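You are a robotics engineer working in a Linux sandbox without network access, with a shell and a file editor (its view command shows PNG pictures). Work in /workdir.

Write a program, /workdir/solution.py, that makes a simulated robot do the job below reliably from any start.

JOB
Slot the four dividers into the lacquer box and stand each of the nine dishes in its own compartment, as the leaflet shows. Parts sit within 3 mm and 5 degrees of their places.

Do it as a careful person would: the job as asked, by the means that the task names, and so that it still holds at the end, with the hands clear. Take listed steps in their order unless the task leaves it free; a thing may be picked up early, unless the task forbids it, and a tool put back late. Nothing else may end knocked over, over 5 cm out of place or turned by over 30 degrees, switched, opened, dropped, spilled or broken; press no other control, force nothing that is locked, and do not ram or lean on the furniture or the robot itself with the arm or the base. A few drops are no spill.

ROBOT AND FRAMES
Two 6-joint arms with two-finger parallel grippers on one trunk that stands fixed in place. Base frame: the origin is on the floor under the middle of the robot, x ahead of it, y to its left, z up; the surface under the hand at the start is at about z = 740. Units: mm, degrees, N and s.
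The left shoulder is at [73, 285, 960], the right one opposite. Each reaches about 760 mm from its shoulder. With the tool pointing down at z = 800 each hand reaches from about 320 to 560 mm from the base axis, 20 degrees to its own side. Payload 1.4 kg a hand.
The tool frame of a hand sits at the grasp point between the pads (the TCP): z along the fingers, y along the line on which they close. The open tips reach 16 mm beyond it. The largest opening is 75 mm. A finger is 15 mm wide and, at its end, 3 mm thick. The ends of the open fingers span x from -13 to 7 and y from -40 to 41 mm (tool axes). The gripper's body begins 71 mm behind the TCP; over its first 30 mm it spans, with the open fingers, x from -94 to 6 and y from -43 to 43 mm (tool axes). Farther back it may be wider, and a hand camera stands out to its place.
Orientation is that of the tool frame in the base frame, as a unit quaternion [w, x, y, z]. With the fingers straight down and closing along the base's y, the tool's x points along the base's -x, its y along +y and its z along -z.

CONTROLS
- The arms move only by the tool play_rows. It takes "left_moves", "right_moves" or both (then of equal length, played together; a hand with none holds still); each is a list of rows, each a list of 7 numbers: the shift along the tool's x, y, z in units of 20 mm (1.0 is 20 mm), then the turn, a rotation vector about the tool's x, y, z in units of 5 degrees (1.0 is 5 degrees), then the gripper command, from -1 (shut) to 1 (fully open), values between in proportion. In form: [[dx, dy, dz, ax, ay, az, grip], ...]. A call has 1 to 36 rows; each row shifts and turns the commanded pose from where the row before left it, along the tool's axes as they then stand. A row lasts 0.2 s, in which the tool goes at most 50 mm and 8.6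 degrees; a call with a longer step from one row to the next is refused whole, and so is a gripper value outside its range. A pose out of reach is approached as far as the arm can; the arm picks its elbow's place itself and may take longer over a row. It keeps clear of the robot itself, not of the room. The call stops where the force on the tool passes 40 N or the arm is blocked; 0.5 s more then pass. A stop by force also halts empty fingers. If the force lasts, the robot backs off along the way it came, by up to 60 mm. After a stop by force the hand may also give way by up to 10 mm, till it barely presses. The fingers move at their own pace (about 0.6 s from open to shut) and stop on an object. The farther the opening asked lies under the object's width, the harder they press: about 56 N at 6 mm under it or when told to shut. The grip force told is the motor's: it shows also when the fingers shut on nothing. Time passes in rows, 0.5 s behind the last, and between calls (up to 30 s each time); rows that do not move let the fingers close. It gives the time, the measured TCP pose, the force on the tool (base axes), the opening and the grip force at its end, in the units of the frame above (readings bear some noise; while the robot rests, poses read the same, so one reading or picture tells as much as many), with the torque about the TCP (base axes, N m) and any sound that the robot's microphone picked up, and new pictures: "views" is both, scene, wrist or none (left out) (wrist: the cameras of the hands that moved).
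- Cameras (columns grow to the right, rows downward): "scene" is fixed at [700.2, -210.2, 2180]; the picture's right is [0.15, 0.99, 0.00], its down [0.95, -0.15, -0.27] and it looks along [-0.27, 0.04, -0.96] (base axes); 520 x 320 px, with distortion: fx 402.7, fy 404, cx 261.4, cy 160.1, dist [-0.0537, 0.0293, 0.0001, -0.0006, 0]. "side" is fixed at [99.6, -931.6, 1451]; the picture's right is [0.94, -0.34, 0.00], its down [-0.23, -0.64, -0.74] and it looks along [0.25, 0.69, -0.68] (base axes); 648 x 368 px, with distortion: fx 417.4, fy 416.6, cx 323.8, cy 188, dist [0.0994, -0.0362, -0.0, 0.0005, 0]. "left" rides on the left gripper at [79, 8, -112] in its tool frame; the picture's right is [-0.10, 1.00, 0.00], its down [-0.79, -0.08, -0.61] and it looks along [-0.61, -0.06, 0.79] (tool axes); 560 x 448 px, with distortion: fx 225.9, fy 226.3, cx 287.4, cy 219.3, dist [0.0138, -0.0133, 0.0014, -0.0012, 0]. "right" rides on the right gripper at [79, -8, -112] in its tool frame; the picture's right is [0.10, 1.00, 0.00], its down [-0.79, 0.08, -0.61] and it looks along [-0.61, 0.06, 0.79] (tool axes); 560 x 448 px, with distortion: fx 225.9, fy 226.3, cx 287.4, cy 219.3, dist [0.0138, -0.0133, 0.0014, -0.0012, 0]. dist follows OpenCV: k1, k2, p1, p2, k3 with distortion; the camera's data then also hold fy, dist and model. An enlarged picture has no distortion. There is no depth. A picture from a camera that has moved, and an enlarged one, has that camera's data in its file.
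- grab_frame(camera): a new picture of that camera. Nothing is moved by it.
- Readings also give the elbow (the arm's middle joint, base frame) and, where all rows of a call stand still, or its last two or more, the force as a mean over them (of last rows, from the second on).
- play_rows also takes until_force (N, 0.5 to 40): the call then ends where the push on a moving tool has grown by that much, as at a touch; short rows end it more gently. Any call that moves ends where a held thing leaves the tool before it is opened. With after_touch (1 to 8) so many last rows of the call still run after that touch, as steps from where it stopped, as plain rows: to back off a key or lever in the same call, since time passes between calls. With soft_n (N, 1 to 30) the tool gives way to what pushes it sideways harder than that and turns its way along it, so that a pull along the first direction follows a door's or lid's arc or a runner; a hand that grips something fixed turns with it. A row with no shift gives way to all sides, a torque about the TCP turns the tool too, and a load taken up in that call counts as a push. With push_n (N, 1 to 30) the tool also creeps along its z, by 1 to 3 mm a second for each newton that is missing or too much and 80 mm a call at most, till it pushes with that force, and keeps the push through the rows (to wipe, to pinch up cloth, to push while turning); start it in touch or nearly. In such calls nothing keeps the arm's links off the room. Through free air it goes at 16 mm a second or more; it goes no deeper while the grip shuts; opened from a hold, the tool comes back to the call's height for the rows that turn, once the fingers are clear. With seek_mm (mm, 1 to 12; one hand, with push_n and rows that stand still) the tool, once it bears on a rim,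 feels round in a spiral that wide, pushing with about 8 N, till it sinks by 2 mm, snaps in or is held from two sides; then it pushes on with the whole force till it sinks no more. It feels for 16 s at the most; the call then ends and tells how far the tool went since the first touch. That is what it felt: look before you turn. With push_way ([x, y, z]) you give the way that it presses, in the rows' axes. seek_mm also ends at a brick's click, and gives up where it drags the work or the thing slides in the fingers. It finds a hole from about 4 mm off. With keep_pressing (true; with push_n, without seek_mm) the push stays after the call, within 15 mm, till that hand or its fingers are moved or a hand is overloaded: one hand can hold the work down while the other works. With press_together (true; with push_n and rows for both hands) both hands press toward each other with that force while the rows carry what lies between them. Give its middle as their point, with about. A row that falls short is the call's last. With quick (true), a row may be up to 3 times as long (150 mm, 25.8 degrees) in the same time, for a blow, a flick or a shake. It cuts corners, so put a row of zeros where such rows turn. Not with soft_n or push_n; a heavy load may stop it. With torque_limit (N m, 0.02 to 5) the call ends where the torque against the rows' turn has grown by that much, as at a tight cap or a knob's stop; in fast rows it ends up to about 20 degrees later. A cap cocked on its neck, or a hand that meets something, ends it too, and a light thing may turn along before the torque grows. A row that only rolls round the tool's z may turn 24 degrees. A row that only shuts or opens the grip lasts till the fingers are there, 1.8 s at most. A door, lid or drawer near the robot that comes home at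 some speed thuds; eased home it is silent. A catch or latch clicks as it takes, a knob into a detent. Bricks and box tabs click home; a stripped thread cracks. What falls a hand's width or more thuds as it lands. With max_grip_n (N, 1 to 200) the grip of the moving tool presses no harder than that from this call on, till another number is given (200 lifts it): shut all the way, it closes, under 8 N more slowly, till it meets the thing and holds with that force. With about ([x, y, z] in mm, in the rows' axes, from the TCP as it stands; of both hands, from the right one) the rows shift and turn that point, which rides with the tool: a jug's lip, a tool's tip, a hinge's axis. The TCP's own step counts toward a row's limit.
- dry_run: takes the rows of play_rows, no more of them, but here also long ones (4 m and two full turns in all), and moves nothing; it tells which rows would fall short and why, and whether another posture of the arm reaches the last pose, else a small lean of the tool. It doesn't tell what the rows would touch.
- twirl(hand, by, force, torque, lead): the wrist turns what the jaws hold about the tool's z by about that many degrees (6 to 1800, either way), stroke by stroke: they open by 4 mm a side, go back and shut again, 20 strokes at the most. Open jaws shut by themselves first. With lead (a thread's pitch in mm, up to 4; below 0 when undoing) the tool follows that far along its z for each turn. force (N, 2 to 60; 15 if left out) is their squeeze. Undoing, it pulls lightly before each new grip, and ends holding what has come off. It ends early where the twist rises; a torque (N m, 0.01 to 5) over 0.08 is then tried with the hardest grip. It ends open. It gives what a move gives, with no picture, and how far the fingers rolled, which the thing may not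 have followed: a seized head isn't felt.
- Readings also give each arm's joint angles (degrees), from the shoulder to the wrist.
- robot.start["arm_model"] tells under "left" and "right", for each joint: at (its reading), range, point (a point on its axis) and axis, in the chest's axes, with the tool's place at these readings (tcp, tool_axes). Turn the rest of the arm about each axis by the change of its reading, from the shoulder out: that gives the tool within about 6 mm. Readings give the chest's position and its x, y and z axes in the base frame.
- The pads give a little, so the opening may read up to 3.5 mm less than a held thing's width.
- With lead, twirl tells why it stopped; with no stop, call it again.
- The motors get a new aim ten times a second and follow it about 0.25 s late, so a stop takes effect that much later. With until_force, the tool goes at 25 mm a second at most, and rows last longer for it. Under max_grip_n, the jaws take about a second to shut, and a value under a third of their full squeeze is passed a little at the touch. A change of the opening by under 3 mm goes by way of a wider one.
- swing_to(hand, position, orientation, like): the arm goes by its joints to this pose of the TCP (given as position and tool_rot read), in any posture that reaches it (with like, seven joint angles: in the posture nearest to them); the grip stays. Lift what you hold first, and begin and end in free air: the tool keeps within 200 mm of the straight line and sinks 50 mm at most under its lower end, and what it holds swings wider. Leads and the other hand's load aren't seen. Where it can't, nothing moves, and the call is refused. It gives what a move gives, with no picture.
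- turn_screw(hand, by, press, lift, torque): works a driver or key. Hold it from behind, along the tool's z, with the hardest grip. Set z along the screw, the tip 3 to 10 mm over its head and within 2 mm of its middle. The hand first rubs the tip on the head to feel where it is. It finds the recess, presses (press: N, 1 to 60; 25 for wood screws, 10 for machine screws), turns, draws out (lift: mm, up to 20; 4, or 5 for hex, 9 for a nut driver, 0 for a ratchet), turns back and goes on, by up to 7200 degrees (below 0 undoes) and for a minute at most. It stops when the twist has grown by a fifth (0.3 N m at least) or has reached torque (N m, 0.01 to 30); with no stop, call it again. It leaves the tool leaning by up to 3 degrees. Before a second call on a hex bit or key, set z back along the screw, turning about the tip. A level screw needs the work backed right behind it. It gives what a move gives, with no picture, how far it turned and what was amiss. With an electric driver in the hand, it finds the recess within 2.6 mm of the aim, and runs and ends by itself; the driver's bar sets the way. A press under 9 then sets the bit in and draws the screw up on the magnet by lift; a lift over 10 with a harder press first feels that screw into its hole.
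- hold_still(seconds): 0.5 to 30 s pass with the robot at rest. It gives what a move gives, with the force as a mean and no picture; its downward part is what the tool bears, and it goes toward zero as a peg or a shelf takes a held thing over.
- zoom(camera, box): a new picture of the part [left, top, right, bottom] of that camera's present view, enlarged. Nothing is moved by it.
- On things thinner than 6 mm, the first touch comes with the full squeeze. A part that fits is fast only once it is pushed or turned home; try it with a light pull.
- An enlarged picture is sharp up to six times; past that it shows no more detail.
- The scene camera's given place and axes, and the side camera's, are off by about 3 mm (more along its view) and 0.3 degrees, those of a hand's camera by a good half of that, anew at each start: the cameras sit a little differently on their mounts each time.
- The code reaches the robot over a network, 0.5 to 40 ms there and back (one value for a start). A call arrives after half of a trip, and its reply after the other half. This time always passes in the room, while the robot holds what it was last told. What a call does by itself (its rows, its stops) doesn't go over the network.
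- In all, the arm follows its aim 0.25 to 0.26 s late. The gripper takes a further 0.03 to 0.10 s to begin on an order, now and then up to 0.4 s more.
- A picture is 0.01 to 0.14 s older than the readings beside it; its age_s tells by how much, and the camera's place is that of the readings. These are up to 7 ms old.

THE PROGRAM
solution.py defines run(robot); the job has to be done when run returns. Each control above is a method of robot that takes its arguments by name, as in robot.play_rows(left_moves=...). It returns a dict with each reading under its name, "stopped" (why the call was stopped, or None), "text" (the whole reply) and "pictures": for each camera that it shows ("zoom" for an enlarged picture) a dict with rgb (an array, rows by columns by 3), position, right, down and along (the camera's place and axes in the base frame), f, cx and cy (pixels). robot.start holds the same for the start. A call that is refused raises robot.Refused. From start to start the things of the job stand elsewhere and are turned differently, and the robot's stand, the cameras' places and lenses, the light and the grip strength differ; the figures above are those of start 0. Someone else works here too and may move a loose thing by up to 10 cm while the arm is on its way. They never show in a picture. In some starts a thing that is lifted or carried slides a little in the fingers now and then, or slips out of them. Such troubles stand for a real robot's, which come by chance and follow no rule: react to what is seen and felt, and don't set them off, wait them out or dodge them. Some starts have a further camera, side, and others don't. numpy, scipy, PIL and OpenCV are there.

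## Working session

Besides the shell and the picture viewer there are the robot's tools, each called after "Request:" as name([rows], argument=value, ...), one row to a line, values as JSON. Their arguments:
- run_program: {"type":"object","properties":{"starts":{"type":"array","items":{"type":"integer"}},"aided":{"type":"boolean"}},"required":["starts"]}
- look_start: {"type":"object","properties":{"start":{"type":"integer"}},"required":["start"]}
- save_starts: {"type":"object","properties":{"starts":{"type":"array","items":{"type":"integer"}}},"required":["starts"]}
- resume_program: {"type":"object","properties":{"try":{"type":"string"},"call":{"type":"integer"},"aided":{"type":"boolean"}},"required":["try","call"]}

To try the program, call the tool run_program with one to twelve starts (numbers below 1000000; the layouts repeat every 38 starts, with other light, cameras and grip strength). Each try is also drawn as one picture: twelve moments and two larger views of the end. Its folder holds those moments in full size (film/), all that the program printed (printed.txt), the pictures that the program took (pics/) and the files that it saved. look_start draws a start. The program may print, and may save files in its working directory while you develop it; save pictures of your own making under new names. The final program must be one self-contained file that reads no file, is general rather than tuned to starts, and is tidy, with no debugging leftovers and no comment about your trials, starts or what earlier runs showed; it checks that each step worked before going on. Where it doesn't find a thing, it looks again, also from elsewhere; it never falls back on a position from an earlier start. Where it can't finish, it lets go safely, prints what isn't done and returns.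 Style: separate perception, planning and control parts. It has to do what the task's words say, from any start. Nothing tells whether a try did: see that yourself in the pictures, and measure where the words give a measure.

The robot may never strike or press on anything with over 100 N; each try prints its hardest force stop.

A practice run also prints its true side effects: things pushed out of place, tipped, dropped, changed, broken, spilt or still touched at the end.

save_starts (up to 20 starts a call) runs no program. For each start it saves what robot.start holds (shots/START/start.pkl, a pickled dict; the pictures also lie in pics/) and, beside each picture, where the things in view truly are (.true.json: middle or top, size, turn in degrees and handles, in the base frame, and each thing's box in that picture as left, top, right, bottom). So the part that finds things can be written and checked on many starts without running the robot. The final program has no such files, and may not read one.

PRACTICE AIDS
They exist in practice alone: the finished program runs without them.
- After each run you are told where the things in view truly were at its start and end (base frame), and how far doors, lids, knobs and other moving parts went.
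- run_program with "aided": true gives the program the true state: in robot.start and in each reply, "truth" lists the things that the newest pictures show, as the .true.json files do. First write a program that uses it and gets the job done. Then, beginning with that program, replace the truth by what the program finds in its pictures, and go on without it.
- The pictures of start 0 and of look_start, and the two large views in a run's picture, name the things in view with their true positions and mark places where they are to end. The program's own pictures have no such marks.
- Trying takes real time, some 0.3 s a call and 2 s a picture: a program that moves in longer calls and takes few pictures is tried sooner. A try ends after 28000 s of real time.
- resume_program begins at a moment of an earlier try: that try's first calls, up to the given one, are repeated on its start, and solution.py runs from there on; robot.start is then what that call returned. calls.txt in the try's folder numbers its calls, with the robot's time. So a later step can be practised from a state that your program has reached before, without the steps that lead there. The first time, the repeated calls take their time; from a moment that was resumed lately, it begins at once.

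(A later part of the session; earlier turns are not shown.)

```bash
cd /workdir; cat src/p0_base.py src/p5_arm.py
```

```text
"""Fill the New Year box: four dividers into their slots, then nine dishes into their compartments.

The fixed camera gives the layout of the table. The hand cameras give the true pose of the hand, the box and
the held part, by fitting the known shapes to edges in the picture, and every fine move is closed over them.
Lengths are in mm, angles in degrees, poses are 4 x 4 matrices.
"""
import itertools
from dataclasses import dataclass, field, replace
from functools import partial

import cv2
import numpy as np
from scipy.optimize import least_squares
from scipy.sparse.csgraph import dijkstra
from scipy.spatial.transform import Rotation

# ======================================================================================================
# The parts, the robot and plain geometry
# ======================================================================================================

TABLE_Z, TRAY_Z = 740.0, 744.0
WORK_AREA = ((60, -720), (980, 620))
WALL_Y = 660.0                              # the wall on the robot's left is no nearer than this

# The box's frame lies in the middle of its underside, with x toward the back row.
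BOX_OUTER, BOX_INNER, BOX_LINER = 122.55, 119.2, 115.7
BOX_TOP, BOX_FLOOR = 30.0, 7.0
SLOT_AT, SLOT_HALF = 39.5, 2.8

# A divider's frame lies in the middle of its lower edge, with x along it.
BAR_HALF, BAR_SIDE, BAR_TOP = 118.5, 2.5, 23.0
NOTCH_MOUTH = 4.9
BAR_CLIP = ((78, -7, 0), (100, 7, 9))       # the tray holds each end in such a clip

# A dish's frame lies in the middle of its foot.
DISH_RADIUS, DISH_MOUTH, DISH_RIM, DISH_TOP = 25.7, 22.7, 35.5, 40.0
DISH_HIP, DISH_FOOT = (24.3, 7.7), (19.0, 0.2)      # radius and height of the wall's lower edge and of the foot ring
DISH_MIDDLE = np.array([0.0, 0.0, 26.0])            # where the pads take it
DISH_WEIGHT = 0.8
FALLEN = 8.0                                        # tilted by more than this, it does not stand on its foot

# The leaflet's frame lies in the middle of its lower edge, with x toward its back.
LEAFLET_HALF, LEAFLET_LENGTH, LEAFLET_LEAN = 210.0, 297.0, 27.0

# The arm: first axis, shoulder offset, upper arm, forearm (with its crank), wrist link and wrist centre to TCP.
ARM_ROOT = {"left": np.array([60.0, 300.0, 960.0]), "right": np.array([60.0, -300.0, 960.0])}
SHOULDER, UPPER_ARM, FOREARM, CRANK, WRIST = 20.0, 264.0, 252.24, 13.76, 74.0
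WRIST_TO_TCP = np.array([44.0, 0.0, 166.33])
JOINT_MIN = np.array([-148.0, -88.0, CRANK, -88.0, -88.0, -118.0])
JOINT_MAX = np.array([148.0, 118.0, 175.0, 88.0, 88.0, 118.0])
TOOL_DOWN = np.diag([-1.0, 1.0, -1.0])
FULL_OPENING = 75.0
HAND_CAMERA = np.array([82.0, 0.0, -116.0])
ARM_PLATE = ((-65, -420, 833), (166, 420, 893))     # the arms stand on it; the robot keeps 9 mm clear of it

# A finger in sections, from its tip up: z, least x and thickness. Its edge toward the camera is straight.
FINGER = np.array([[16, -6, 3], [0, -22, 6], [-20, -45, 12], [-45, -95, 21], [-57, -95, 24]], float)
FINGER_FRONT = 6.5

X, Y, Z = np.eye(3)
inv = np.linalg.inv


def turn(vector):
    """Rotation matrices from rotation vectors."""
    return Rotation.from_rotvec(np.array(vector, float), degrees=True).as_matrix()


def turn_of(matrix):
    """The rotation vector of a rotation or a pose."""
    return Rotation.from_matrix(np.array(matrix[..., :3, :3])).as_rotvec(degrees=True)


def pose(position=(0, 0, 0), rotation=np.eye(3)):
    position = np.asarray(position, float)
    result = np.zeros(np.broadcast_shapes(position.shape[:-1], rotation.shape[:-2]) + (4, 4))
    result[..., :3, :3], result[..., :3, 3], result[..., 3, 3] = rotation, position, 1.0
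    return result


def level_pose(position, yaw):
    return pose(position, turn(Z * yaw))


def nudge(step):
    """The pose for a small shift and turn, given as six numbers."""
    return pose(step[:3], turn(step[3:6]))


def raised(frame, height):
    return pose(Z * height) @ frame


def apply(frame, points):
    return np.asarray(points, float) @ frame[:3, :3].T + frame[:3, 3]


def bearing(vector):
    return np.degrees(np.arctan2(vector[1], vector[0]))


def yaw_of(frame):
    return bearing(frame[:3, 0])


def tilt_of(frame):
    return np.degrees(np.arccos(np.clip(frame[2, 2], -1, 1)))


def distance(first, second):
    return np.linalg.norm((first - second)[:3, 3])


def upright(dish):
    """The pose of a dish if it were set upright about its middle."""
    return pose(apply(dish, DISH_MIDDLE) - DISH_MIDDLE)


def unit(vectors):
    return vectors / (np.linalg.norm(vectors, axis=-1, keepdims=True) + 1e-12)


def circle(count):
    angles = np.arange(count) * 2 * np.pi / count
    return np.stack([np.cos(angles), np.sin(angles), 0 * angles], -1)


def forward(side, joints):
    """The tool's pose for the joints: swing, shoulder, elbow, wrist pitch, wrist side, roll."""
    swing, shoulder, elbow, pitch, sideways, roll = joints
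    links = np.radians([shoulder, shoulder + elbow - CRANK, shoulder + elbow + pitch])
    lengths = np.array([UPPER_ARM, FOREARM, WRIST])
    plane, nod, tip, spin = turn([Z * swing, Y * (shoulder + elbow + pitch - 180), X * sideways, Z * roll])
    wrist = ARM_ROOT[side] + plane @ [SHOULDER + lengths @ np.sin(links), 0, lengths @ np.cos(links)]
    rotation = plane @ nod @ tip @ spin @ TOOL_DOWN
    return pose(wrist + rotation @ WRIST_TO_TCP, rotation)


def inverse(side, tool):
    """The joints for one or many tool poses; NaN where the arm is too short."""
    wrist = tool[..., :3, 3] - tool[..., :3, :3] @ WRIST_TO_TCP - ARM_ROOT[side]
    swing = np.arctan2(wrist[..., 1], wrist[..., 0])
    hand = turn(-np.degrees(swing)[..., None] * Z) @ tool[..., :3, :3] @ TOOL_DOWN
    nod = np.arctan2(hand[..., 0, 2], hand[..., 2, 2])
    sideways = -np.arcsin(np.clip(hand[..., 1, 2], -1, 1))
    roll = np.arctan2(hand[..., 1, 0], hand[..., 1, 1])
    out = np.hypot(wrist[..., 0], wrist[..., 1]) - SHOULDER + WRIST * np.sin(nod)
    up = wrist[..., 2] + WRIST * np.cos(nod)
    cosine = (out ** 2 + up ** 2 - UPPER_ARM ** 2 - FOREARM ** 2) / (2 * UPPER_ARM * FOREARM)
    bend = np.arccos(np.where(np.abs(cosine) <= 1, cosine, np.nan))
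    shoulder = np.arctan2(out, up) - np.arctan2(FOREARM * np.sin(bend), UPPER_ARM + FOREARM * np.cos(bend))
    elbow = bend + np.radians(CRANK)
    return np.degrees(np.stack([swing, shoulder, elbow, nod - shoulder - elbow + np.pi, sideways, roll], -1))


def twist(start, end):
    """The shift and the turn, in base axes, that lead from one pose to another."""
    return np.concatenate([end[:3, 3] - start[:3, 3], turn_of(end[:3, :3] @ start[:3, :3].T)])


def joint_jacobian(place, joints):
    here = place(joints)
    return np.stack([twist(here, place(joints + 0.01 * axis)) for axis in np.eye(6)], 1) / 0.01
# ======================================================================================================
# Control: one arm
# ======================================================================================================

class Trouble(Exception):
    """A step did not work out."""


def enlarged(robot, camera, corner, size):
    return View(robot.zoom(camera=camera, box=[int(edge) for edge in (*corner, *(corner + size))])["pictures"]["zoom"])


class ArmModel:
    """Where the tool truly is at given joint readings: joint offsets, and small shifts of root and tool."""

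    DOUBT = np.array([2.0] * 6 + [10.0] * 3 + [1.5] * 3 + [0.3] * 3)
    NOISE = np.array([1.0] * 3 + [0.25] * 3)

    def __init__(self, side):
        self.side = side
        self.setbacks = []      # postures in which the present step went wrong; the next try takes others
        self.forget()

    def forget(self):
        self.errors, self.sightings = np.zeros(len(self.DOUBT)), []
        self.base = np.eye(4)       # where the robot stands by this arm's readings, in the fixed camera's terms

    def tool(self, joints, errors=None):
        errors = self.errors if errors is None else errors
        return pose(errors[6:9]) @ forward(self.side, joints + errors[:6]) @ nudge(errors[9:])

    def joints(self, tool):
        return inverse(self.side, pose(-self.errors[6:9]) @ tool @ inv(nudge(self.errors[9:]))) - self.errors[:6]

    @property
    def least_elbow(self):
        """The more the hand's pitch differs from its reading, the sooner a straighter elbow gains no more reach."""
        return min(25 + 3 * abs(self.errors[1:4].sum()), 44)

    def reaches(self, tool):
        joints = self.joints(tool)
        return np.all((joints > JOINT_MIN) & (joints < JOINT_MAX + 1)) and joints[2] > self.least_elbow - 4

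    def stretched(self, tool, farther):
        """The pose, moved along the pads: outward by up to so much, or a little inward if the arm is too short."""
        along = unit(np.cross(tool[:3, 1], Z))
        outward = along * np.sign(along @ (tool[:3, 3] - ARM_ROOT[self.side]))
        tools = pose(np.outer(np.arange(farther, -5, -0.5), outward)) @ tool
        return tools[np.argmax(self.joints(tools)[:, 2] > self.least_elbow)]

    def learn(self, joints, tool):
        def misfit(errors):
            return np.concatenate([twist(self.tool(at, errors), seen) / self.NOISE for at, seen in self.sightings]
                                  + [errors / self.DOUBT])

        self.sightings.append((joints, tool))
        self.errors = least_squares(misfit, self.errors, loss="soft_l1", f_scale=2.0, max_nfev=8).x
        shifts = [(seen - forward(self.side, at))[:3, 3] for at, seen in self.sightings]
        self.base = pose(np.mean(shifts, 0) * [1, 1, 0])


class Arm:
    """Moves one arm by its joints, leaning on each by its friction, and takes its hand's pictures."""

    FRICTION = np.array([0.39, 0.57, 0.48, 0.44, 0.53, 0.44])    # how far a moving joint trails its command,
    REACH_FRICTION = np.array([0, 0.85, 0, 0, 0, 0]) / 1000      # and how much farther for each mm of reach
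    SCATTER = np.array([0.05, 0.13, 0.28, 0.12, 0.09, 0.09])     # how far it may still land from its aim
    STIFFNESS = np.array([1400.0] * 3 + [175.0] * 3)             # N mm for each degree
    JOINT_SETS = np.array(list(itertools.product((False, True), repeat=6))[1:])

    def __init__(self, robot, side):
        self.robot, self.side, self.model = robot, side, ArmModel(side)
        self.opening, self.mount = FULL_OPENING, None
        self.weight, self.droop = 0.0, np.zeros(6)
        self._read(robot.start)
        self.command = forward(side, self.joints)

    def _read(self, reply):
        """Keep a reply's readings. The joints are sharpened with the pose that is read beside them."""
        sign = -1 if self.side == "left" else 1
        told = np.delete(reply[f"{self.side}_joint angles"], 2)
        joints = (told - [0, 0, 0, 0, 90, 0]) * [sign, 1, 1, 1, -sign, -sign]
        rotation = Rotation.from_quat(np.roll(reply[f"{self.side}_tool_rot"], -1)).as_matrix()
        weights = 0.04 / np.array([0.2] * 3 + [0.08] * 3)
        jacobian = joint_jacobian(lambda at: forward(self.side, at), joints) * weights[:, None]
        misfit = twist(forward(self.side, joints), pose(reply[f"{self.side}_position"], rotation)) * weights
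        self.joints = joints + np.linalg.solve(jacobian.T @ jacobian + np.eye(6), jacobian.T @ misfit)
        self.width, self.force = reply[f"{self.side}_gripper_width"], np.array(reply[f"{self.side}_wrist_force"])

    @property
    def tool(self):
        return self.model.tool(self.joints)

    def take_stock(self):
        """Swing up a little in free air. This fixes the commanded pose, from which all rows count."""
        joints = np.clip(self.joints - [0, 2, 0, -2, 0, 0], JOINT_MIN + [1, 1, 12, 1, 1, 1], JOINT_MAX - 2)
        goal = forward(self.side, joints)
        self._read(self.robot.swing_to(hand=self.side, position=goal[:3, 3].tolist(),
                                       orientation=np.roll(Rotation.from_matrix(goal[:3, :3]).as_quat(), 1).tolist()))
        self.command = goal

    def _rows_to(self, joints):
        goal = forward(self.side, np.clip(joints, JOINT_MIN + [1, 1, 4, 0.3, 1, 0.3], JOINT_MAX - 0.3))
        step = inv(self.command) @ goal
        count = int(max(np.linalg.norm(step[:3, 3]) / 48, np.linalg.norm(turn_of(step)) / 8.2)) + 1
        spin, grip = turn_of(step) / count, float(np.clip(2 * self.opening / FULL_OPENING - 1, -1, 1))
        self.command = goal
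        return [(turn(-spin * k) @ step[:3, 3] / count / 20).tolist() + (spin / 5).tolist() + [grip]
                for k in range(count)]

    def _play(self, rows, **options):
        for first in range(0, len(rows), 36):
            reply = self.robot.play_rows(**{f"{self.side}_moves": rows[first:first + 36]}, **options)
            self._read(reply)
            short = [text for name, text in reply.items() if name.startswith(f"{self.side} hand out of reach")]
            if reply["stopped"] or short:
                self.command = forward(self.side, self.joints)
                raise Trouble(f"the {self.side} arm was stopped: {reply['stopped'] or short[0]}")

    def _order(self, joints, leaning=0.0):
        """The command under which the joints come to this posture, leaning this way on their friction."""
        place = partial(forward, self.side)
        reach = np.hypot(*(place(joints)[:3, 3] - ARM_ROOT[self.side])[:2])
        bearing = self.weight * np.degrees(joint_jacobian(place, joints)[2]) / self.STIFFNESS
        return joints + self.droop + bearing + leaning * (self.FRICTION + reach * self.REACH_FRICTION)

    def follow(self, path):
        """Pass through postures, one a row, then wait and take the lean off the joints so that they stay."""
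        rows, aim, leaning = [], self.joints, np.zeros(6)
        for joints in path:
            leaning, aim = np.clip(leaning + (joints - aim) / 0.03, -1, 1), joints
            rows += self._rows_to(self._order(aim, leaning))
        self._play(rows + [row for share in (1, 1, 0) for row in self._rows_to(self._order(aim, share * leaning))])

    def sweep(self, path):
        """Follow a path through free air. What each joint then falls short of its aim tells of its droop."""
        moving = np.abs(path[-1] - self.joints) > 1
        self.follow(path)
        self.droop += 0.15 * np.clip(path[-1] - self.joints, -0.7, 0.7) * moving

    def miss(self, goal, focus):
        """How far a frame that rides on the tool is from where the goal would put it, in that frame's axes."""
        return twist(np.eye(4), inv(goal @ focus) @ self.tool @ focus)

    def posture(self, goal, focus, slack, joint_sets=JOINT_SETS):
        """Joints that bring the focus to the goal. Rough joints stay still where smoother ones can make up for them."""
        if not self.model.reaches(goal):
            raise Trouble(f"the {self.side} arm cannot reach there")
        ideal, undo = self.model.joints(goal), inv(goal @ focus)
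        jacobian = joint_jacobian(lambda at: undo @ self.model.tool(at) @ focus, ideal) / np.array(slack)[:, None]
        choices = []
        for moving in joint_sets:
            off = np.where(moving, 0, self.joints - ideal)
            off[moving] = np.linalg.lstsq(jacobian[:, moving], -jacobian @ off, rcond=None)[0]
            left = np.abs(jacobian @ off)
            choices.append(((left.max() > 0.7, left @ left + ((jacobian * self.SCATTER * moving) ** 2).sum()), off))
        return ideal + min(choices, key=lambda choice: choice[0])[1]

    def step(self, goal, focus=np.eye(4), slack=(1, 1, 1, 0.5, 0.5, 0.5), pace=0.5):
        self.follow(glide(self.model, self.joints, self.posture(goal, focus, slack), pace=pace))

    def feel_along(self, goals, focus, slack):
        """Pass through nearby poses in touch with something. The elbow, the roughest joint, takes no part."""
        self.follow([self.posture(goal, focus, slack, [np.arange(6) != 2]) for goal in goals])

    def settle(self, goal, focus, slack, tries=5):
        """Step toward the goal until the readings put the focus within its slack."""
        for _ in range(tries):
            if np.all(np.abs(self.miss(goal, focus)) <= slack):
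                break
            self.step(goal, focus, slack)

    def align(self, sight, focus, slack, looks=3):
        """Settle on the goal that sight() gives from a new picture, until a picture shows the focus there."""
        for _ in range(looks):
            goal = sight()
            if np.all(np.abs(self.miss(goal, focus)) <= slack):
                break
            self.settle(goal, focus, 0.75 * np.array(slack), tries=4)
        return goal

    def grip(self, opening, **limit):
        self.opening = opening
        self._play([row for _ in range(3) for row in self._rows_to(self._order(self.joints))], **limit)

    def look(self):
        """A picture from the hand's camera, placed by the arm's model, with the gripper blanked out."""
        view = View(self.robot.grab_frame(camera=self.side)["pictures"][self.side])
        if self.mount is None:
            fingers = partial(finger_outline, opening=self.opening)
            fit = fit_shape(view, fingers, self.tool, (2, 2, 2, 0.2, 0.2, 0.2), view.pose)
            if not fit.holds(0.7):
                raise Trouble(f"the {self.side} hand's camera does not show the fingers")
            self.mount = inv(fit.pose) @ view.pose
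        view.pose = self.tool @ self.mount
        view.hidden = view.covered([apply(self.model.base, PLATE_HULL), *gripper_solids(self.tool, self.width + 1)], 2)
        return view

    def look_closer(self, view, points):
        """The part of a view from the present posture that shows these points, enlarged."""
        pixels = view.project(points)
        size = view.size * np.clip(((np.ptp(pixels, axis=0) + 12) / view.size).max(), 1 / 6, 1)
        corner = np.clip((pixels.max(0) + pixels.min(0) - size) / 2, 0, view.size - size)
        close = enlarged(self.robot, self.side, corner, size)
        close.pose = view.pose @ inv(view.given) @ close.given
        close.hidden = close.covered(gripper_solids(self.tool, self.width + 1), 6)
        return close
```

```bash
cd /workdir; cat src/p1_edges.py src/p2_shapes.py; cat dev/trace.py; cat dev/lib.py
```

```text
# ======================================================================================================
# Perception: pictures, and shapes fitted to their edges
# ======================================================================================================

class View:
    """A picture with its camera. The pose is the given one until a better one is put in its place."""

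    def __init__(self, picture):
        self.rgb = picture["rgb"].astype(np.float32)
        self.smooth = cv2.GaussianBlur(self.rgb, (0, 0), 0.7)
        self.size = np.array(self.rgb.shape[1::-1])
        left, _, right = np.linalg.svd(np.column_stack([picture["right"], picture["down"], picture["along"]]))
        self.pose = self.given = pose(picture["position"], left @ right)
        self.focal = np.array([picture["f"], picture.get("fy", picture["f"])])
        self.centre = np.array([picture["cx"], picture["cy"]])
        self.distortion = np.asarray(picture.get("dist", np.zeros(5)), float)
        self.hidden = np.zeros(self.rgb.shape[:2], np.uint8)

    def project(self, points):
        local = (np.asarray(points, float) - self.pose[:3, 3]) @ self.pose[:3, :3]
        x, y = np.moveaxis(local[..., :2] / np.maximum(local[..., 2:], 0.5), -1, 0)
        k1, k2, p1, p2, k3 = self.distortion
        r2 = x * x + y * y
        gain = 1 + r2 * (k1 + r2 * (k2 + r2 * k3))
        bent = np.stack([x * gain + 2 * p1 * x * y + p2 * (r2 + 2 * x * x),
                         y * gain + 2 * p2 * x * y + p1 * (r2 + 2 * y * y)], -1)
        return np.where((r2 < 3)[..., None], bent, np.stack([x, y], -1)) * self.focal + self.centre

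    def on_plane(self, pixels, height):
        """Where the rays through these pixels meet a level plane."""
        flat = (np.asarray(pixels, float).reshape(-1, 1, 2) - self.centre) / self.focal
        flat = cv2.undistortPoints(flat, np.eye(3), self.distortion).reshape(-1, 2)
        rays = np.column_stack([flat, np.ones(len(flat))]) @ self.pose[:3, :3].T
        return self.pose[:3, 3] + rays * ((height - self.pose[2, 3]) / rays[:, 2:])

    def shows(self, pixels, hidden=None):
        inside = ((pixels >= 2) & (pixels <= self.size - 3)).all(-1)
        column, row = np.moveaxis(np.clip(np.rint(pixels), 0, self.size - 1).astype(int), -1, 0)
        return inside & ((self.hidden if hidden is None else hidden)[row, column] == 0)

    def colours(self, pixels, image=None):
        return cv2.remap(self.smooth if image is None else image, pixels.astype(np.float32), None,
                         cv2.INTER_LINEAR, borderMode=cv2.BORDER_REPLICATE)

    def covered(self, solids, margin=3):
        """The part of the picture that these convex solids cover."""
        mask = np.zeros_like(self.hidden)
        for corners in solids:
            ahead = corners[(corners - self.pose[:3, 3]) @ self.pose[:3, 2] > 8]
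            if len(ahead) > 2:
                outline = cv2.convexHull(np.rint(self.project(ahead)).astype(np.int32))
                cv2.fillConvexPoly(mask, outline, 1)
                cv2.polylines(mask, [outline], True, 1, 2 * margin)
        return mask


# An edge sample is four vectors: its place, the edge's direction, the side toward which the colour measure
# grows, and that measure as weights on red, green and blue. ANY_CHANGE takes every change of colour.
REDNESS, BLUENESS, WOODINESS = np.array([1.0, -1.0, 0.0]), np.array([-0.6, 0.0, 1.0]), np.array([0.7, 0.0, -0.7])
LIGHTNESS, GLOW, ANY_CHANGE = np.array([0.0, 1.0, 0.0]), np.array([1.0, 0.0, 0.0]), np.zeros(3)


def edge_samples(places, along, toward, measure):
    return np.stack(np.broadcast_arrays(np.asarray(places, float), along, toward, measure), 1)


def edge_line(start, end, toward, measure, spacing=3.0):
    start, end = np.array(start, float), np.array(end, float)
    count = max(2, int(round(np.linalg.norm(end - start) / spacing)) + 1)
    return edge_samples(np.linspace(start, end, count), unit(end - start), toward, measure)


def moved_edges(frame, edges):
    result = edges.copy()
    result[:, :3] = edges[:, :3] @ frame[:3, :3].T
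    result[:, 0] += frame[:3, 3]
    return result


@dataclass
class Fit:
    pose: np.ndarray
    share: float        # of the edge samples in view, the part that lies on an edge of the picture
    count: int          # edge samples in view

    def holds(self, share, count=20):
        return self.share >= share and self.count >= count


def edge_candidates(view, pixels, normals, measures, reach, hidden, keep=5):
    """Offsets along each normal at which the picture has an edge of the right kind, and a weight for each."""
    steps = np.arange(-np.ceil(reach) - 1.5, np.ceil(reach) + 1.6, 0.5)
    across = pixels[:, None] + steps[:, None] * normals[:, None]
    beside = normals[:, None, ::-1] * [1, -1]
    profile = sum(view.colours(across + k * beside) for k in (-1, 0, 1)) / 3
    slope = profile[:, 4:] - profile[:, :-4]
    strength = np.where(measures.any(1)[:, None], np.einsum("nsc,nc->ns", slope, measures),
                        0.7 * np.linalg.norm(slope, axis=2))
    before, here, after = strength[:, :-2], strength[:, 1:-1], strength[:, 2:]
    peaks = np.where((here >= before) & (here > after) & view.shows(across[:, 3:-3], hidden), here, 0)
    offsets = steps[3:-3] + 0.25 * (before - after) / np.minimum(before - 2 * here + after, -1e-6) * (peaks > 0)
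    best = np.argsort(-peaks, axis=1)[:, :keep]
    peaks = np.maximum(np.take_along_axis(peaks, best, 1) - 3, 0)
    return np.take_along_axis(offsets, best, 1), peaks / (peaks + 8)


def anneal(starts, jacobian, offsets, weights, so_far, widths):
    """Pull each start onto the candidates by soft assignment; give the best step and each sample's support.

    Steps are in units of the guess's uncertainty, so the prior on the whole step is a unit normal.
    """
    steps = starts
    trust = min(1.0, 80 / len(jacobian))
    pairs = (jacobian[:, :, None] * jacobian[:, None]).reshape(len(jacobian), -1)
    for width in widths:
        near = weights * np.exp(-0.5 * ((offsets - (steps @ jacobian.T)[..., None]) / width) ** 2)
        near *= trust / width ** 2 / (near.sum(-1, keepdims=True) + 0.15)
        normal = (near.sum(-1) @ pairs).reshape(-1, 6, 6) + np.eye(6)
        steps = np.linalg.solve(normal, ((near * offsets).sum(-1) @ jacobian - so_far)[..., None])[..., 0]
    support = (weights * np.exp(-0.5 * ((offsets - (steps @ jacobian.T)[..., None]) / (1.5 * widths[-1])) ** 2)).max(-1)
    best = np.argmax(2 * trust * support.sum(1) - 0.5 * ((steps + so_far) ** 2).sum(1))
    return steps[best], support[best]


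def fit_shape(view, outline, guess, doubt, pivot=None, hidden=None):
    """Move a shape from its guessed pose onto the picture's edges.

    outline(eye) gives the shape's edge samples as seen from eye, both in the shape's frame. doubt tells how far
    the guess may be off, as a shift and a turn along the axes of pivot (the shape's own frame by default).
    """
    pivot = guess if pivot is None else pivot
    doubt, rest = np.asarray(doubt, float), inv(pivot) @ guess
    scatter = np.random.default_rng(0).normal(size=(48, 6)) * np.linspace(0, 1.6, 48)[:, None] ** 0.5
    state, result = np.zeros(6), Fit(guess, 0.0, 0)

    def placed(amounts):
        return pivot @ nudge(amounts * doubt) @ rest

    for spread in (1.0, 0.2, 0.0):
        frame = placed(state)
        edges = outline(apply(inv(frame), view.pose[:3, 3]))
        edges = edges[view.shows(view.project(apply(frame, edges[:, 0])), hidden)]
        if len(edges) < 6:
            return Fit(guess, 0.0, len(edges))
        places, along, toward, measures = edges.transpose(1, 0, 2)
        pixels = view.project(apply(frame, places))
        normals = unit(view.project(apply(frame, places + 0.1 * along)) - pixels)[:, ::-1] * [1, -1]
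        normals *= np.sign(((view.project(apply(frame, places + 0.1 * toward)) - pixels) * normals).sum(1))[:, None]
        jacobian = np.stack([((view.project(apply(placed(state + 0.01 * axis), places)) - pixels) * normals).sum(1)
                             for axis in np.eye(6)], 1) / 0.01
        unsure = spread * np.percentile(np.linalg.norm(jacobian, axis=1), 90)
        offsets, weights = edge_candidates(view, pixels, normals, measures, min(3 + 3 * unsure, 70), hidden)
        widths = np.geomspace(1 + 0.6 * unsure, 0.6 + 0.06 * unsure, 8 if spread else 4)
        step, support = anneal(scatter[:48 if spread else 1] * spread, jacobian, offsets, weights, state, widths)
        state = state + step
        result = Fit(placed(state), float(np.mean(support > 0.2)), len(edges))
    return result


def best_fit(view, outline, guesses, doubt):
    return max((fit_shape(view, outline, guess, doubt) for guess in guesses),
               key=lambda fit: fit.share, default=Fit(np.eye(4), 0.0, 0))
BAR_CONTRAST = {("plain", "tray"): WOODINESS, ("plain", "box"): LIGHTNESS,
                ("black", "tray"): -BLUENESS, ("black", "box"): -REDNESS}
BAR_BLOOM = {"plain": 0.1, "black": -0.03}      # a light thing looks a little wider than it is, a dark one narrower


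def box_outline(eye, filled=()):
    """The rim and the slots, and the top edges of the dividers that are in; filled lists (kind, pose)."""
    edges = []
    pieces = ((-113, -SLOT_AT - 7), (-SLOT_AT + 7, SLOT_AT - 7), (SLOT_AT + 7, 113))
    for quarter in range(4):
        wall = level_pose((0, 0, 0), 90 * quarter)
        lines = [edge_line((BOX_OUTER, -119, BOX_TOP), (BOX_OUTER, 119, BOX_TOP), X, LIGHTNESS, 4)
                 ] if eye @ wall[:3, 0] < BOX_OUTER else []
        lines += [edge_line((BOX_INNER, a, BOX_TOP), (BOX_INNER, b, BOX_TOP), -X, REDNESS, 4) for a, b in pieces]
        for slot in (-SLOT_AT, SLOT_AT):
            mouth = apply(wall, (BOX_LINER, slot, 0))
            free = all(abs(apply(inv(frame), mouth)[1]) > 5 for _, frame in filled)
            if free and BOX_LINER - eye @ wall[:3, 0] > 0.2 * eye[2]:
                lines += [edge_line((BOX_LINER, slot + side * SLOT_HALF, 10), (BOX_LINER, slot + side * SLOT_HALF, 25),
                                    side * Y, GLOW) for side in (-1, 1)]
        edges.append(moved_edges(wall, np.concatenate(lines)))
    for kind, frame in filled:
        across = apply(inv(frame), eye)[1]
        for side in (-1, 1):
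            if kind == "plain" or side * across < BAR_SIDE:
                toward, measure = (-side * Y, LIGHTNESS) if kind == "plain" else (side * Y, REDNESS)
                edges += [moved_edges(frame, edge_line((a, side * BAR_SIDE, BAR_TOP), (b, side * BAR_SIDE, BAR_TOP),
                                                       toward, measure, 4)) for a, b in pieces]
    return np.concatenate(edges)


def fit_box(view, filled, guess, doubt, tool, hidden, share):
    """Fit the box in a hand's view. The rim's parallel edges allow false fits, so a poor one has to recur to count."""
    outline, doubt = partial(box_outline, filled=filled), np.repeat([doubt, doubt / 3], 3)
    fits, chance = [], np.random.default_rng(0)
    for scatter, width in ((0, 1), (0, 0.35), (0.6, 1), (0.75, 1), (0.85, 1), (0.95, 1), (1, 1)):
        pivot = tool @ nudge(chance.normal(size=6) * scatter * doubt)
        fits.append(fit_shape(view, outline, pivot @ inv(tool) @ guess, width * doubt, pivot, hidden))
        best = [fit for fit in fits if all(fit.share > other.share - 0.02 for other in fits)]
        if best[0].holds(share if len(best) > 2 else 0.85):
            break
    return best[0]


def bar_outline(eye, kind, ground):
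    """A divider's silhouette against the tray or the box, and the edges of its top face.

    Black lacquer mirrors the ground where it is seen at a grazing angle, and is as dark as its top where it is not.
    """
    contrast = BAR_CONTRAST[kind, ground]
    half, middle = np.array([BAR_HALF, BAR_SIDE + BAR_BLOOM[kind], BAR_TOP / 2]), Z * BAR_TOP / 2
    edges = []
    for first, second in itertools.combinations((X, -X, Y, -Y, -Z, Z), 2):
        along = np.cross(first, second)
        seen = [(eye - middle) @ face > half @ np.abs(face) for face in (first, second)]
        crease = all(seen) and second[2] > 0
        if along.any() and (seen[0] != seen[1] or crease):
            centre, reach = middle + half * (first + second), (half - 0.8) * along
            line = edge_line(centre - reach, centre + reach, -first if seen[1] else -second,
                             ANY_CHANGE if crease else contrast, np.abs(along) @ (2.5, 0.4, 1.5))
            facing = unit(eye - line[:, 0]) @ (first if seen[0] else second)
            edges.append(line if kind == "plain" else line[facing < 0.35 if crease else facing > 0.15])
    edges = np.concatenate(edges)
    in_notch = (np.abs(np.abs(edges[:, 0, 0]) - SLOT_AT) < NOTCH_MOUTH) & ((edges[:, 0, 2] > 1) == (kind == "plain"))
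    return edges[~in_notch]


def bar_ends_there(view, bar, kind, ground):
    """Whether the divider's colour stops at its near end. Its long edges fit as well when it lies farther along."""
    inside = np.linspace((3 - BAR_HALF, 0, BAR_TOP), (8 - BAR_HALF, 0, BAR_TOP), 5)
    end_face_shows = apply(inv(bar), view.pose[:3, 3])[0] < -BAR_HALF
    beyond = inside - 11 * X - Z * BAR_TOP * end_face_shows
    pixels = view.project(apply(bar, np.stack([inside, beyond])))
    on, off = np.median(view.colours(pixels), 1)
    return (on - off) @ BAR_CONTRAST[kind, ground] > 12 or not view.shows(pixels[1], 0 * view.hidden).any()


def dish_outline(eye, sunk=False):
    """Both edges of a dish's rim, where the food leaves them free, and its silhouette unless it is sunk in the box."""
    outward, aside = circle(72), np.hypot(*eye[:2]) + 1
    along, ahead = np.cross(Z, outward), outward @ eye
    steepness, behind = (eye[2] - DISH_RIM) / aside, -ahead / aside

    def arc(radius, height, shown):
        return edge_samples(outward * radius + Z * height, along, outward - Z, ANY_CHANGE)[shown]

    lip = DISH_RIM + np.clip(1 - steepness, 0, 0.9)     # it is rounded, so from the side its outline lies higher
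    edges = [arc(DISH_RADIUS, lip, behind < max(0.6 * steepness, -0.2)),
             arc(DISH_MOUTH, DISH_RIM, (behind < 0.4 * steepness - 0.1) & (steepness > 0))]
    (hip_radius, hip_height), (foot_radius, foot_height) = DISH_HIP, DISH_FOOT
    if not sunk:
        foot = outward * foot_radius + Z * foot_height
        past_hip = (foot + (eye - foot) * hip_height / max(eye[2], hip_height))[:, :2]
        from_below = behind < -0.6 * steepness - 0.3
        edges += [arc(*DISH_HIP, (ahead > DISH_RADIUS + 0.2 * abs(eye[2])) | from_below),
                  arc(*DISH_FOOT, (np.linalg.norm(past_hip, axis=1) > hip_radius + 1) & (behind < -0.3) | from_below)]
    if abs(steepness) < 1.7:
        for side in (-1, 1):
            flank = turn(Z * side * np.degrees(np.arccos(DISH_RADIUS / aside))) @ unit(eye * [1, 1, 0])
            top, hip = flank * DISH_RADIUS + Z * DISH_RIM, flank * hip_radius + Z * hip_height
            edges.append(edge_line(top, (top + hip) / 2 if sunk else hip, flank, ANY_CHANGE, 2.2)[1:])
    return np.concatenate(edges)


def wall_is_plain(view, dish, hidden):
    """Whether the picture is smooth where this dish's wall would be. If not, the fit has taken the food for it."""
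    eye, outward = apply(inv(dish), view.pose[:3, 3]), circle(48)
    pixels = view.project(apply(dish, 25 * outward[:, None] + np.outer(np.linspace(12, 31, 12), Z)))
    shown = view.shows(pixels, hidden) & (outward @ eye > DISH_RADIUS + 0.3 * np.linalg.norm(eye))[:, None]
    jumps = np.linalg.norm(np.diff(view.colours(pixels), axis=1), axis=-1)[shown[:, 1:] & shown[:, :-1]] > 20
    return jumps.sum() <= 0.35 * len(jumps) + 2


def fit_dish(view, guess, doubt, pivot, hidden, sunk):
    """Fit a dish near its guess. Stripes in the food can mislead a wide search, so narrow ones follow if need be."""
    best = Fit(guess, 0.0, 0)
    for shift, width in zip((0 * X, 0 * X, -Z, X, -X, Y, -Y, Z, -2 * Z), (1, *[0.4] * 8)):
        start = pivot @ pose(shift * doubt[:3]) @ inv(pivot) @ guess
        fit = fit_shape(view, partial(dish_outline, sunk=sunk), start, np.repeat([width, 1], 3) * doubt, pivot, hidden)
        if fit.holds(best.share + 0.04) and wall_is_plain(view, fit.pose, hidden):
            best = fit
        if best.holds(0.8):
            break
    return best


def find_held_dish(view, tool, held):
    """A dish's pose in the tool's frame. If it does not show where it was, it has slid or turned between the pads."""
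    middle = pose(apply(held, DISH_MIDDLE))

    def fit_from(x, z, roll, doubt=(3, 0.4, 3, 1, 6, 1)):
        pivot = tool @ middle @ nudge((x, 0, z, 0, roll, 0))
        return fit_shape(view, dish_outline, pivot @ inv(middle) @ held, doubt, pivot)

    def merit(fit):
        return fit.share if fit.count >= 60 and wall_is_plain(view, fit.pose, view.hidden) else 0.0

    unmoved = merit(fit_from(0, 0, 0, (1, 0.4, 2, 0.3, 3, 0.3)))
    if unmoved > 0.8:
        return held
    best = max(itertools.starmap(fit_from, itertools.product((-12, 0, 12), (-8, 2, 14), range(-45, 46, 15))), key=merit)
    return inv(tool) @ best.pose if merit(best) > max(0.65, unmoved + 0.15) else held


def leaflet_outline(eye):
    up = turn(Y * LEAFLET_LEAN) @ Z * LEAFLET_LENGTH
    sides = [edge_line(side * LEAFLET_HALF, side * LEAFLET_HALF + up, -side, Z, 6) for side in (Y, -Y)]
    return np.concatenate(sides + [edge_line(-Y * LEAFLET_HALF, Y * LEAFLET_HALF, unit(up), Z, 6)])


def cuboid(low, high):
    return np.array([[x, y, z] for x in (low[0], high[0]) for y in (low[1], high[1]) for z in (low[2], high[2])], float)


BAR_HULL = cuboid((-BAR_HALF, -BAR_SIDE, 0), (BAR_HALF, BAR_SIDE, BAR_TOP))
DISH_HULL, DISH_WALL, DISH_BASE, DISH_FOOD = (
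    np.concatenate([circle(24) * radius + Z * height for radius, height in profile])
    for profile in (((DISH_RADIUS, 2), (DISH_RADIUS, DISH_RIM)), (DISH_HIP, (DISH_RADIUS, DISH_RIM)),
                    (DISH_FOOT, (DISH_FOOT[0], DISH_HIP[1])), ((DISH_MOUTH, DISH_RIM), (15, DISH_TOP))))
LEAFLET_HULL = np.array([turn(Y * LEAFLET_LEAN) @ (0, y * (LEAFLET_HALF + 5), z * (LEAFLET_LENGTH + 5))
                         for y in np.linspace(-1, 1, 9) for z in np.linspace(0, 1, 7)])
PLATE_HULL = np.array(list(itertools.product(*map(np.linspace, *ARM_PLATE, (8, 29, 2)))))


def finger_sections(opening, side):
    """The corners of each section of one finger, in the tool's frame."""
    return np.array([[(x, side * (opening / 2 + y), z) for x in (back, FINGER_FRONT) for y in (0, thickness)]
                     for z, back, thickness in FINGER])


def gripper_solids(tool, opening):
    solids = [cuboid((-95, -45, -100), (8, 45, -55))]
    for side in (-1, 1):
        sections = finger_sections(opening, side)
        solids += [np.concatenate(pair) for pair in zip(sections, sections[1:])]
    return [apply(tool, solid) for solid in solids]


def finger_outline(eye, opening):
    """The fingers' silhouette as the hand's own camera sees it, in the tool's frame."""
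    inner = [(-9, 0.56, 13), (-16, 0.61, 6), (-24.3, 1.17, -2), (-33.5, 2.13, -10), (-45, 3.32, -20)]
    outer = [(FINGER_FRONT, y, z) for y, z in
             ((2.8, 13), (4.13, 6), (5.61, -2), (6.9, -10), (10.52, -20), (14.81, -30), (18.9, -40))]
    chains = [(np.array(chain) + Y * opening / 2) * (1, side, 1) for side in (-1, 1) for chain in (inner, outer)]
    return np.concatenate([edge_samples(np.linspace(a, b, 5, endpoint=False), unit(b - a), Y, ANY_CHANGE)
                           for chain in chains for a, b in zip(chain, chain[1:])])


import pickle, sys, traceback
wrap=lambda a,p=360.:(a+p/2)%p-p/2
np.set_printoptions(precision=2,suppress=True,linewidth=200)
LOG=[]; STATE={'truth':[],'calls':0}
def packed(v):
    r,d,a,p=v.pose[:3].T
    return dict(png=cv2.imencode('.jpg',v.rgb.clip(0,255).astype(np.uint8)[...,::-1],[cv2.IMWRITE_JPEG_QUALITY,98,cv2.IMWRITE_JPEG_SAMPLING_FACTOR,cv2.IMWRITE_JPEG_SAMPLING_FACTOR_444])[1],position=p,right=r,down=d,along=a,f=v.focal[0],fy=v.focal[1],cx=v.centre[0],cy=v.centre[1],dist=v.distortion)
class Spy:
    def __init__(s,r): s.r=r; s.start=r.start; s.Refused=r.Refused
    def __getattr__(s,n):
        def f(**k):
            STATE['calls']+=1
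            r=getattr(s.r,n)(**k)
            if n in('grab_frame','zoom'): STATE['truth']=r.get('truth',[])
            odd={a:b for a,b in r.items() if 'sound' in a or 'hear' in a or 'micro' in a}
            if odd or r.get('stopped'): print('   !!',STATE['calls'],odd,r.get('stopped'))
            return r
        return f
def wrapm(cls,name,before=None,after=None):
    g=getattr(cls,name,None)
    if g is None: return
    def f(self,*a,**k):
        if before: before(self,*a,**k)
        r=g(self,*a,**k)
        if after: after(self,r,*a,**k)
        return r
    setattr(cls,name,f)
def _view(self,v,*a,**k):
    J=STATE['job']; A=self if isinstance(self,Arm) else J.arm; v.index=len(LOG)
    LOG.append(dict(view=packed(v),wrist=isinstance(self,Arm),side=A.side,tool=A.tool,joints=A.joints,width=A.width,truth=STATE['truth'],held=J.load and J.load.pose,fits=[],call=STATE['calls'],filled=list(J.layout.filled),dishes=dict(J.layout.dishes),box=J.layout.box,racked=list(J.layout.racked),leaflet=J.layout.leaflet,errors={s:m.errors for s,m in J.models.items()}))
wrapm(Arm,'look',after=_view); wrapm(Arm,'look_closer',after=_view); wrapm(Job,'table_view',after=_view); wrapm(Job,'box_view',after=_view)
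_fit=fit_shape
def fit_shape(view,outline,guess,doubt,pivot=None,hidden=None):
    f=_fit(view,outline,guess,doubt,pivot,hidden); n=getattr(outline,'func',outline).__name__; kw=getattr(outline,'keywords',{})
    if hasattr(view,'index'):
        e=LOG[view.index]; e['fits'].append(dict(name=n,kw=pickle.loads(pickle.dumps(kw)),guess=guess,doubt=doubt,pivot=pivot,pose=f.pose,share=f.share,hidden=cv2.imencode('.png',view.hidden if hidden is None else hidden)[1] if e['wrist'] else None))
        P=guess if pivot is None else pivot
        if e['wrist']: print('   #%d c%d %s %.2f/%d'%(view.index,e['call'],n[:-8],f.share,f.count),twist(np.eye(4),inv(P)@f.pose@inv(guess)@P))
    return f
_stray=fit_stray_dish
def fit_stray_dish(view,name,point,floor):
    i=view.index; del view.index; r=_stray(view,name,point,floor); view.index=i
    T={t['name']:t for t in STATE['truth']}.get(name+' dish',{})
    print(' STRAY #%d'%i,name,point,None if r is None else (apply(r,20*Z),round(tilt_of(r)),r[:3,2]),T.get('centre'),T.get('tilt'))
    if r is not None: LOG[i]['fits'].append(dict(name='dish_outline',kw={},pose=r,share=1))
    return r
def _st0(self,*a,**k): STATE['q']=self.joints
def _st1(self,r,goal,focus=np.eye(4),*a,**k): print('      step',self.joints-STATE['q'],'miss',self.miss(goal,focus),'F',self.force.round())
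wrapm(Arm,'step',_st0,_st1)
wrapm(Arm,'grip',after=lambda s,r,o,*a,**k:print('   grip',o,'->',s.width))
wrapm(Job,'calibrate',after=lambda s,r:[print('CAL',m.side,len(m.sightings),m.errors) for m in s.models.values()])
wrapm(Arm,'feel_along',_st0,lambda s,r,goals,focus,*a:_st1(s,r,goals[-1],focus))
def _mv(m): return m and 'spin %d '%tilt_of(m.pick.spin)+'%s lean %d cost %.1f firm %d yaw %d at %s via %s'%(m.side,round(np.degrees(np.arcsin(m.grasp.tool[0,2]))),m.cost,m.grasp.firm,yaw_of(m.pick.spin),apply(m.grasp.tool,8*Z),None if m.stopover is None else m.stopover[:3,3])
def wrapf(name,after):
    g=globals()[name]
    def f(*a,**k):
        r=g(*a,**k); after(r,*a,**k); return r
    globals()[name]=f
wrapf('plan_bar',lambda r,*a:print(' PLAN',_mv(r))); wrapf('plan_dish',lambda r,*a:print(' PLAN',_mv(r))); wrapf('plan_rake',lambda r,*a:print(' PLAN rake',_mv(r),r and (r.stroke[[0,-1],:3,3].ravel(),round(yaw_of(r.stroke[0])),round(tilt_of(r.stroke[0])))))
wrapm(Job,'put_aside',before=lambda s,**k:print('PUT_ASIDE'))
for _n in ('rake_dish','fetch_bar','fetch_dish','deliver_bar','deliver_dish','inspect_bar','search_dish','search_bar','examine'):
    wrapm(Job,_n,before=lambda s,k,*a,_n=_n:print(_n.upper(),k,'c%d'%STATE['calls']))
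wrapm(Job,'insert_bar',after=lambda s,r,*a:print(' INSERTED',r))
def _off(L,n): o=inv(L.box@CELLS[n])@L.dishes[n]; return '%s %s %.1f'%(n,o[:3,3],tilt_of(o))
def _true(n):
    T={t['name']:t for t in STATE['truth']}
    if n+' dish' not in T or 'lacquer box' not in T: return ''
    b=T['lacquer box']; return 'true %s'%(apply(inv(level_pose(b['centre'],wrap(b['yaw'],90))@CELLS[n]),T[n+' dish']['centre'])[:2])
wrapm(Job,'deliver_dish',after=lambda s,r,n:print(' STOOD',_off(s.layout,n),_true(n)) if not s.load else print('TROUBLE c%d TURNED'%STATE['calls']))
wrapm(Job,'survey',after=lambda s,r:print('SURVEY #%d c%d box'%(len(LOG)-1,STATE['calls']),s.layout.box[:2,3],'%.1f'%yaw_of(s.layout.box),'bars',len(s.layout.racked),'+',len(s.layout.filled),'dishes',len(s.layout.dishes),'placed',len(s.layout.placed),'leaflet',s.layout.leaflet is not None,*['|'+n[:4]+str((inv(s.layout.box@CELLS[n])@d)[:2,3].round(1)) for n,d in s.layout.dishes.items() if s.layout.in_box(d[:3,3])]))
def _save(s,*a):
    import copy
    STATE.setdefault('saves',{})[STATE['calls']]=copy.deepcopy(dict(layout=vars(s.layout),side=s.arm.side,arms={k:dict({a:b for a,b in vars(A).items() if a not in('robot','model')},model=vars(A.model)) for k,A in s.arms.items()}))
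wrapm(Job,'rake_dish',before=_save); wrapm(Job,'fetch_bar',before=_save); wrapm(Job,'fetch_dish',before=_save)
wrapm(Job,'__init__',before=lambda s,*a:STATE.update(job=s))
wrapm(Trouble,'__init__',before=lambda s,*a:print('TROUBLE c%d'%STATE['calls'],a[0][:100],STATE['job'].arm.tool[:3,3].round(),STATE['job'].arm.width))
_run=run
def run(robot):
    try: _run(Spy(robot))
    except Exception: traceback.print_exc(file=sys.stdout)
    pickle.dump(LOG,open('log.pkl','wb'))
    pickle.dump(STATE.get('saves'),open('saves.pkl','wb'))
    print(' '*3000)
_fhd=find_held_dish
def find_held_dish(view,tool,held):
    i=view.index; del view.index; r=_fhd(view,tool,held); view.index=i
    if r is not held: print(' SLID #%d'%i,apply(r,DISH_MIDDLE)-apply(held,DISH_MIDDLE),turn_of(r@inv(held)))
    return r
import glob,sys,pickle,json,time
sys.path.insert(0,'/workdir/dev')
from mont import mont
import util
for _f in sorted(glob.glob('/workdir/src/p*.py')): exec(compile(open(_f).read(),_f,'exec'))
np.set_printoptions(precision=2,suppress=True,linewidth=180)
def rpose(r,s):
    q=r[s+'_tool_rot']; return pose(r[s+'_position'],Rotation.from_quat(list(q[1:])+[q[0]]).as_matrix())
def draw(view,sets,mask=None,scale=1):
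    im=np.ascontiguousarray(view.rgb[...,::-1].astype(np.uint8))
    if mask is not None: im[cv2.morphologyEx(mask,cv2.MORPH_GRADIENT,np.ones((2,2)))>0]=(255,0,255)
    im=cv2.resize(im,None,fx=scale,fy=scale,interpolation=cv2.INTER_CUBIC)
    for (fn,T),col in zip(sets,[(0,255,0),(255,255,0),(0,255,255),(255,0,0)]*9):
        p=view.project(apply(T,fn(apply(inv(T),view.pose[:3,3]))[:,0])); p=p[view.shows(p)]
        for u in (p+.5)*scale-.5: cv2.circle(im,tuple(np.round(u*8).astype(int)),4,col,-1,cv2.LINE_AA,3)
    return im
def load(f):
    d=json.load(open(f[:-4]+'.json')); d['rgb']=cv2.imread(f)[...,::-1]; return d
def truths(run):
    L=pickle.load(open(run+'/log.pkl','rb')); return L
def surveys():
    import os
    for r in sorted(glob.glob('/workdir/runs/010_*')+glob.glob('/workdir/runs/008_*')):
        s=int(r.split('start')[1]); f=f'/workdir/dev/cache/mosaic{s}.pkl'
        if not os.path.exists(f):
            L=pickle.load(open(r+'/log.pkl','rb')); v=stitched(View(L['scene']),[View(t) for t in L['tiles']],3)
            os.makedirs('/workdir/dev/cache',exist_ok=True); pickle.dump(packed(v),open(f,'wb'))
        yield s,View(pickle.load(open(f,'rb'))),util.truth(s)
def packed(v):
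    r,d,a,p=v.pose[:3].T
    return dict(rgb=v.rgb.clip(0,255).astype(np.uint8),position=p,right=r,down=d,along=a,f=v.focal[0],fy=v.focal[1],cx=v.centre[0],cy=v.centre[1],dist=v.distortion)
def runlog(run):
    r=glob.glob(f'/workdir/runs/{run}')[0]; return pickle.load(open(r+'/log.pkl','rb'))
def unpack(e):
    d=dict(e['view']); d['rgb']=cv2.imdecode(d['png'],1)[...,::-1]; v=View(d)
    if e['wrist']: v.hidden=v.covered([PLATE_HULL,*gripper_solids(e['tool'],e['width']+1)],2)
    return v
def shown(e,scale=1,marks=True):
    v=unpack(e); im=draw(v,[(partial(globals()[f['name']],**f['kw']),f['pose']) for f in e['fits'][-(3 if e['wrist'] else 40):] if f['name'] in globals() and marks],None,scale); return im
wrap=lambda a,p=360.:(a+p/2)%p-p/2
```

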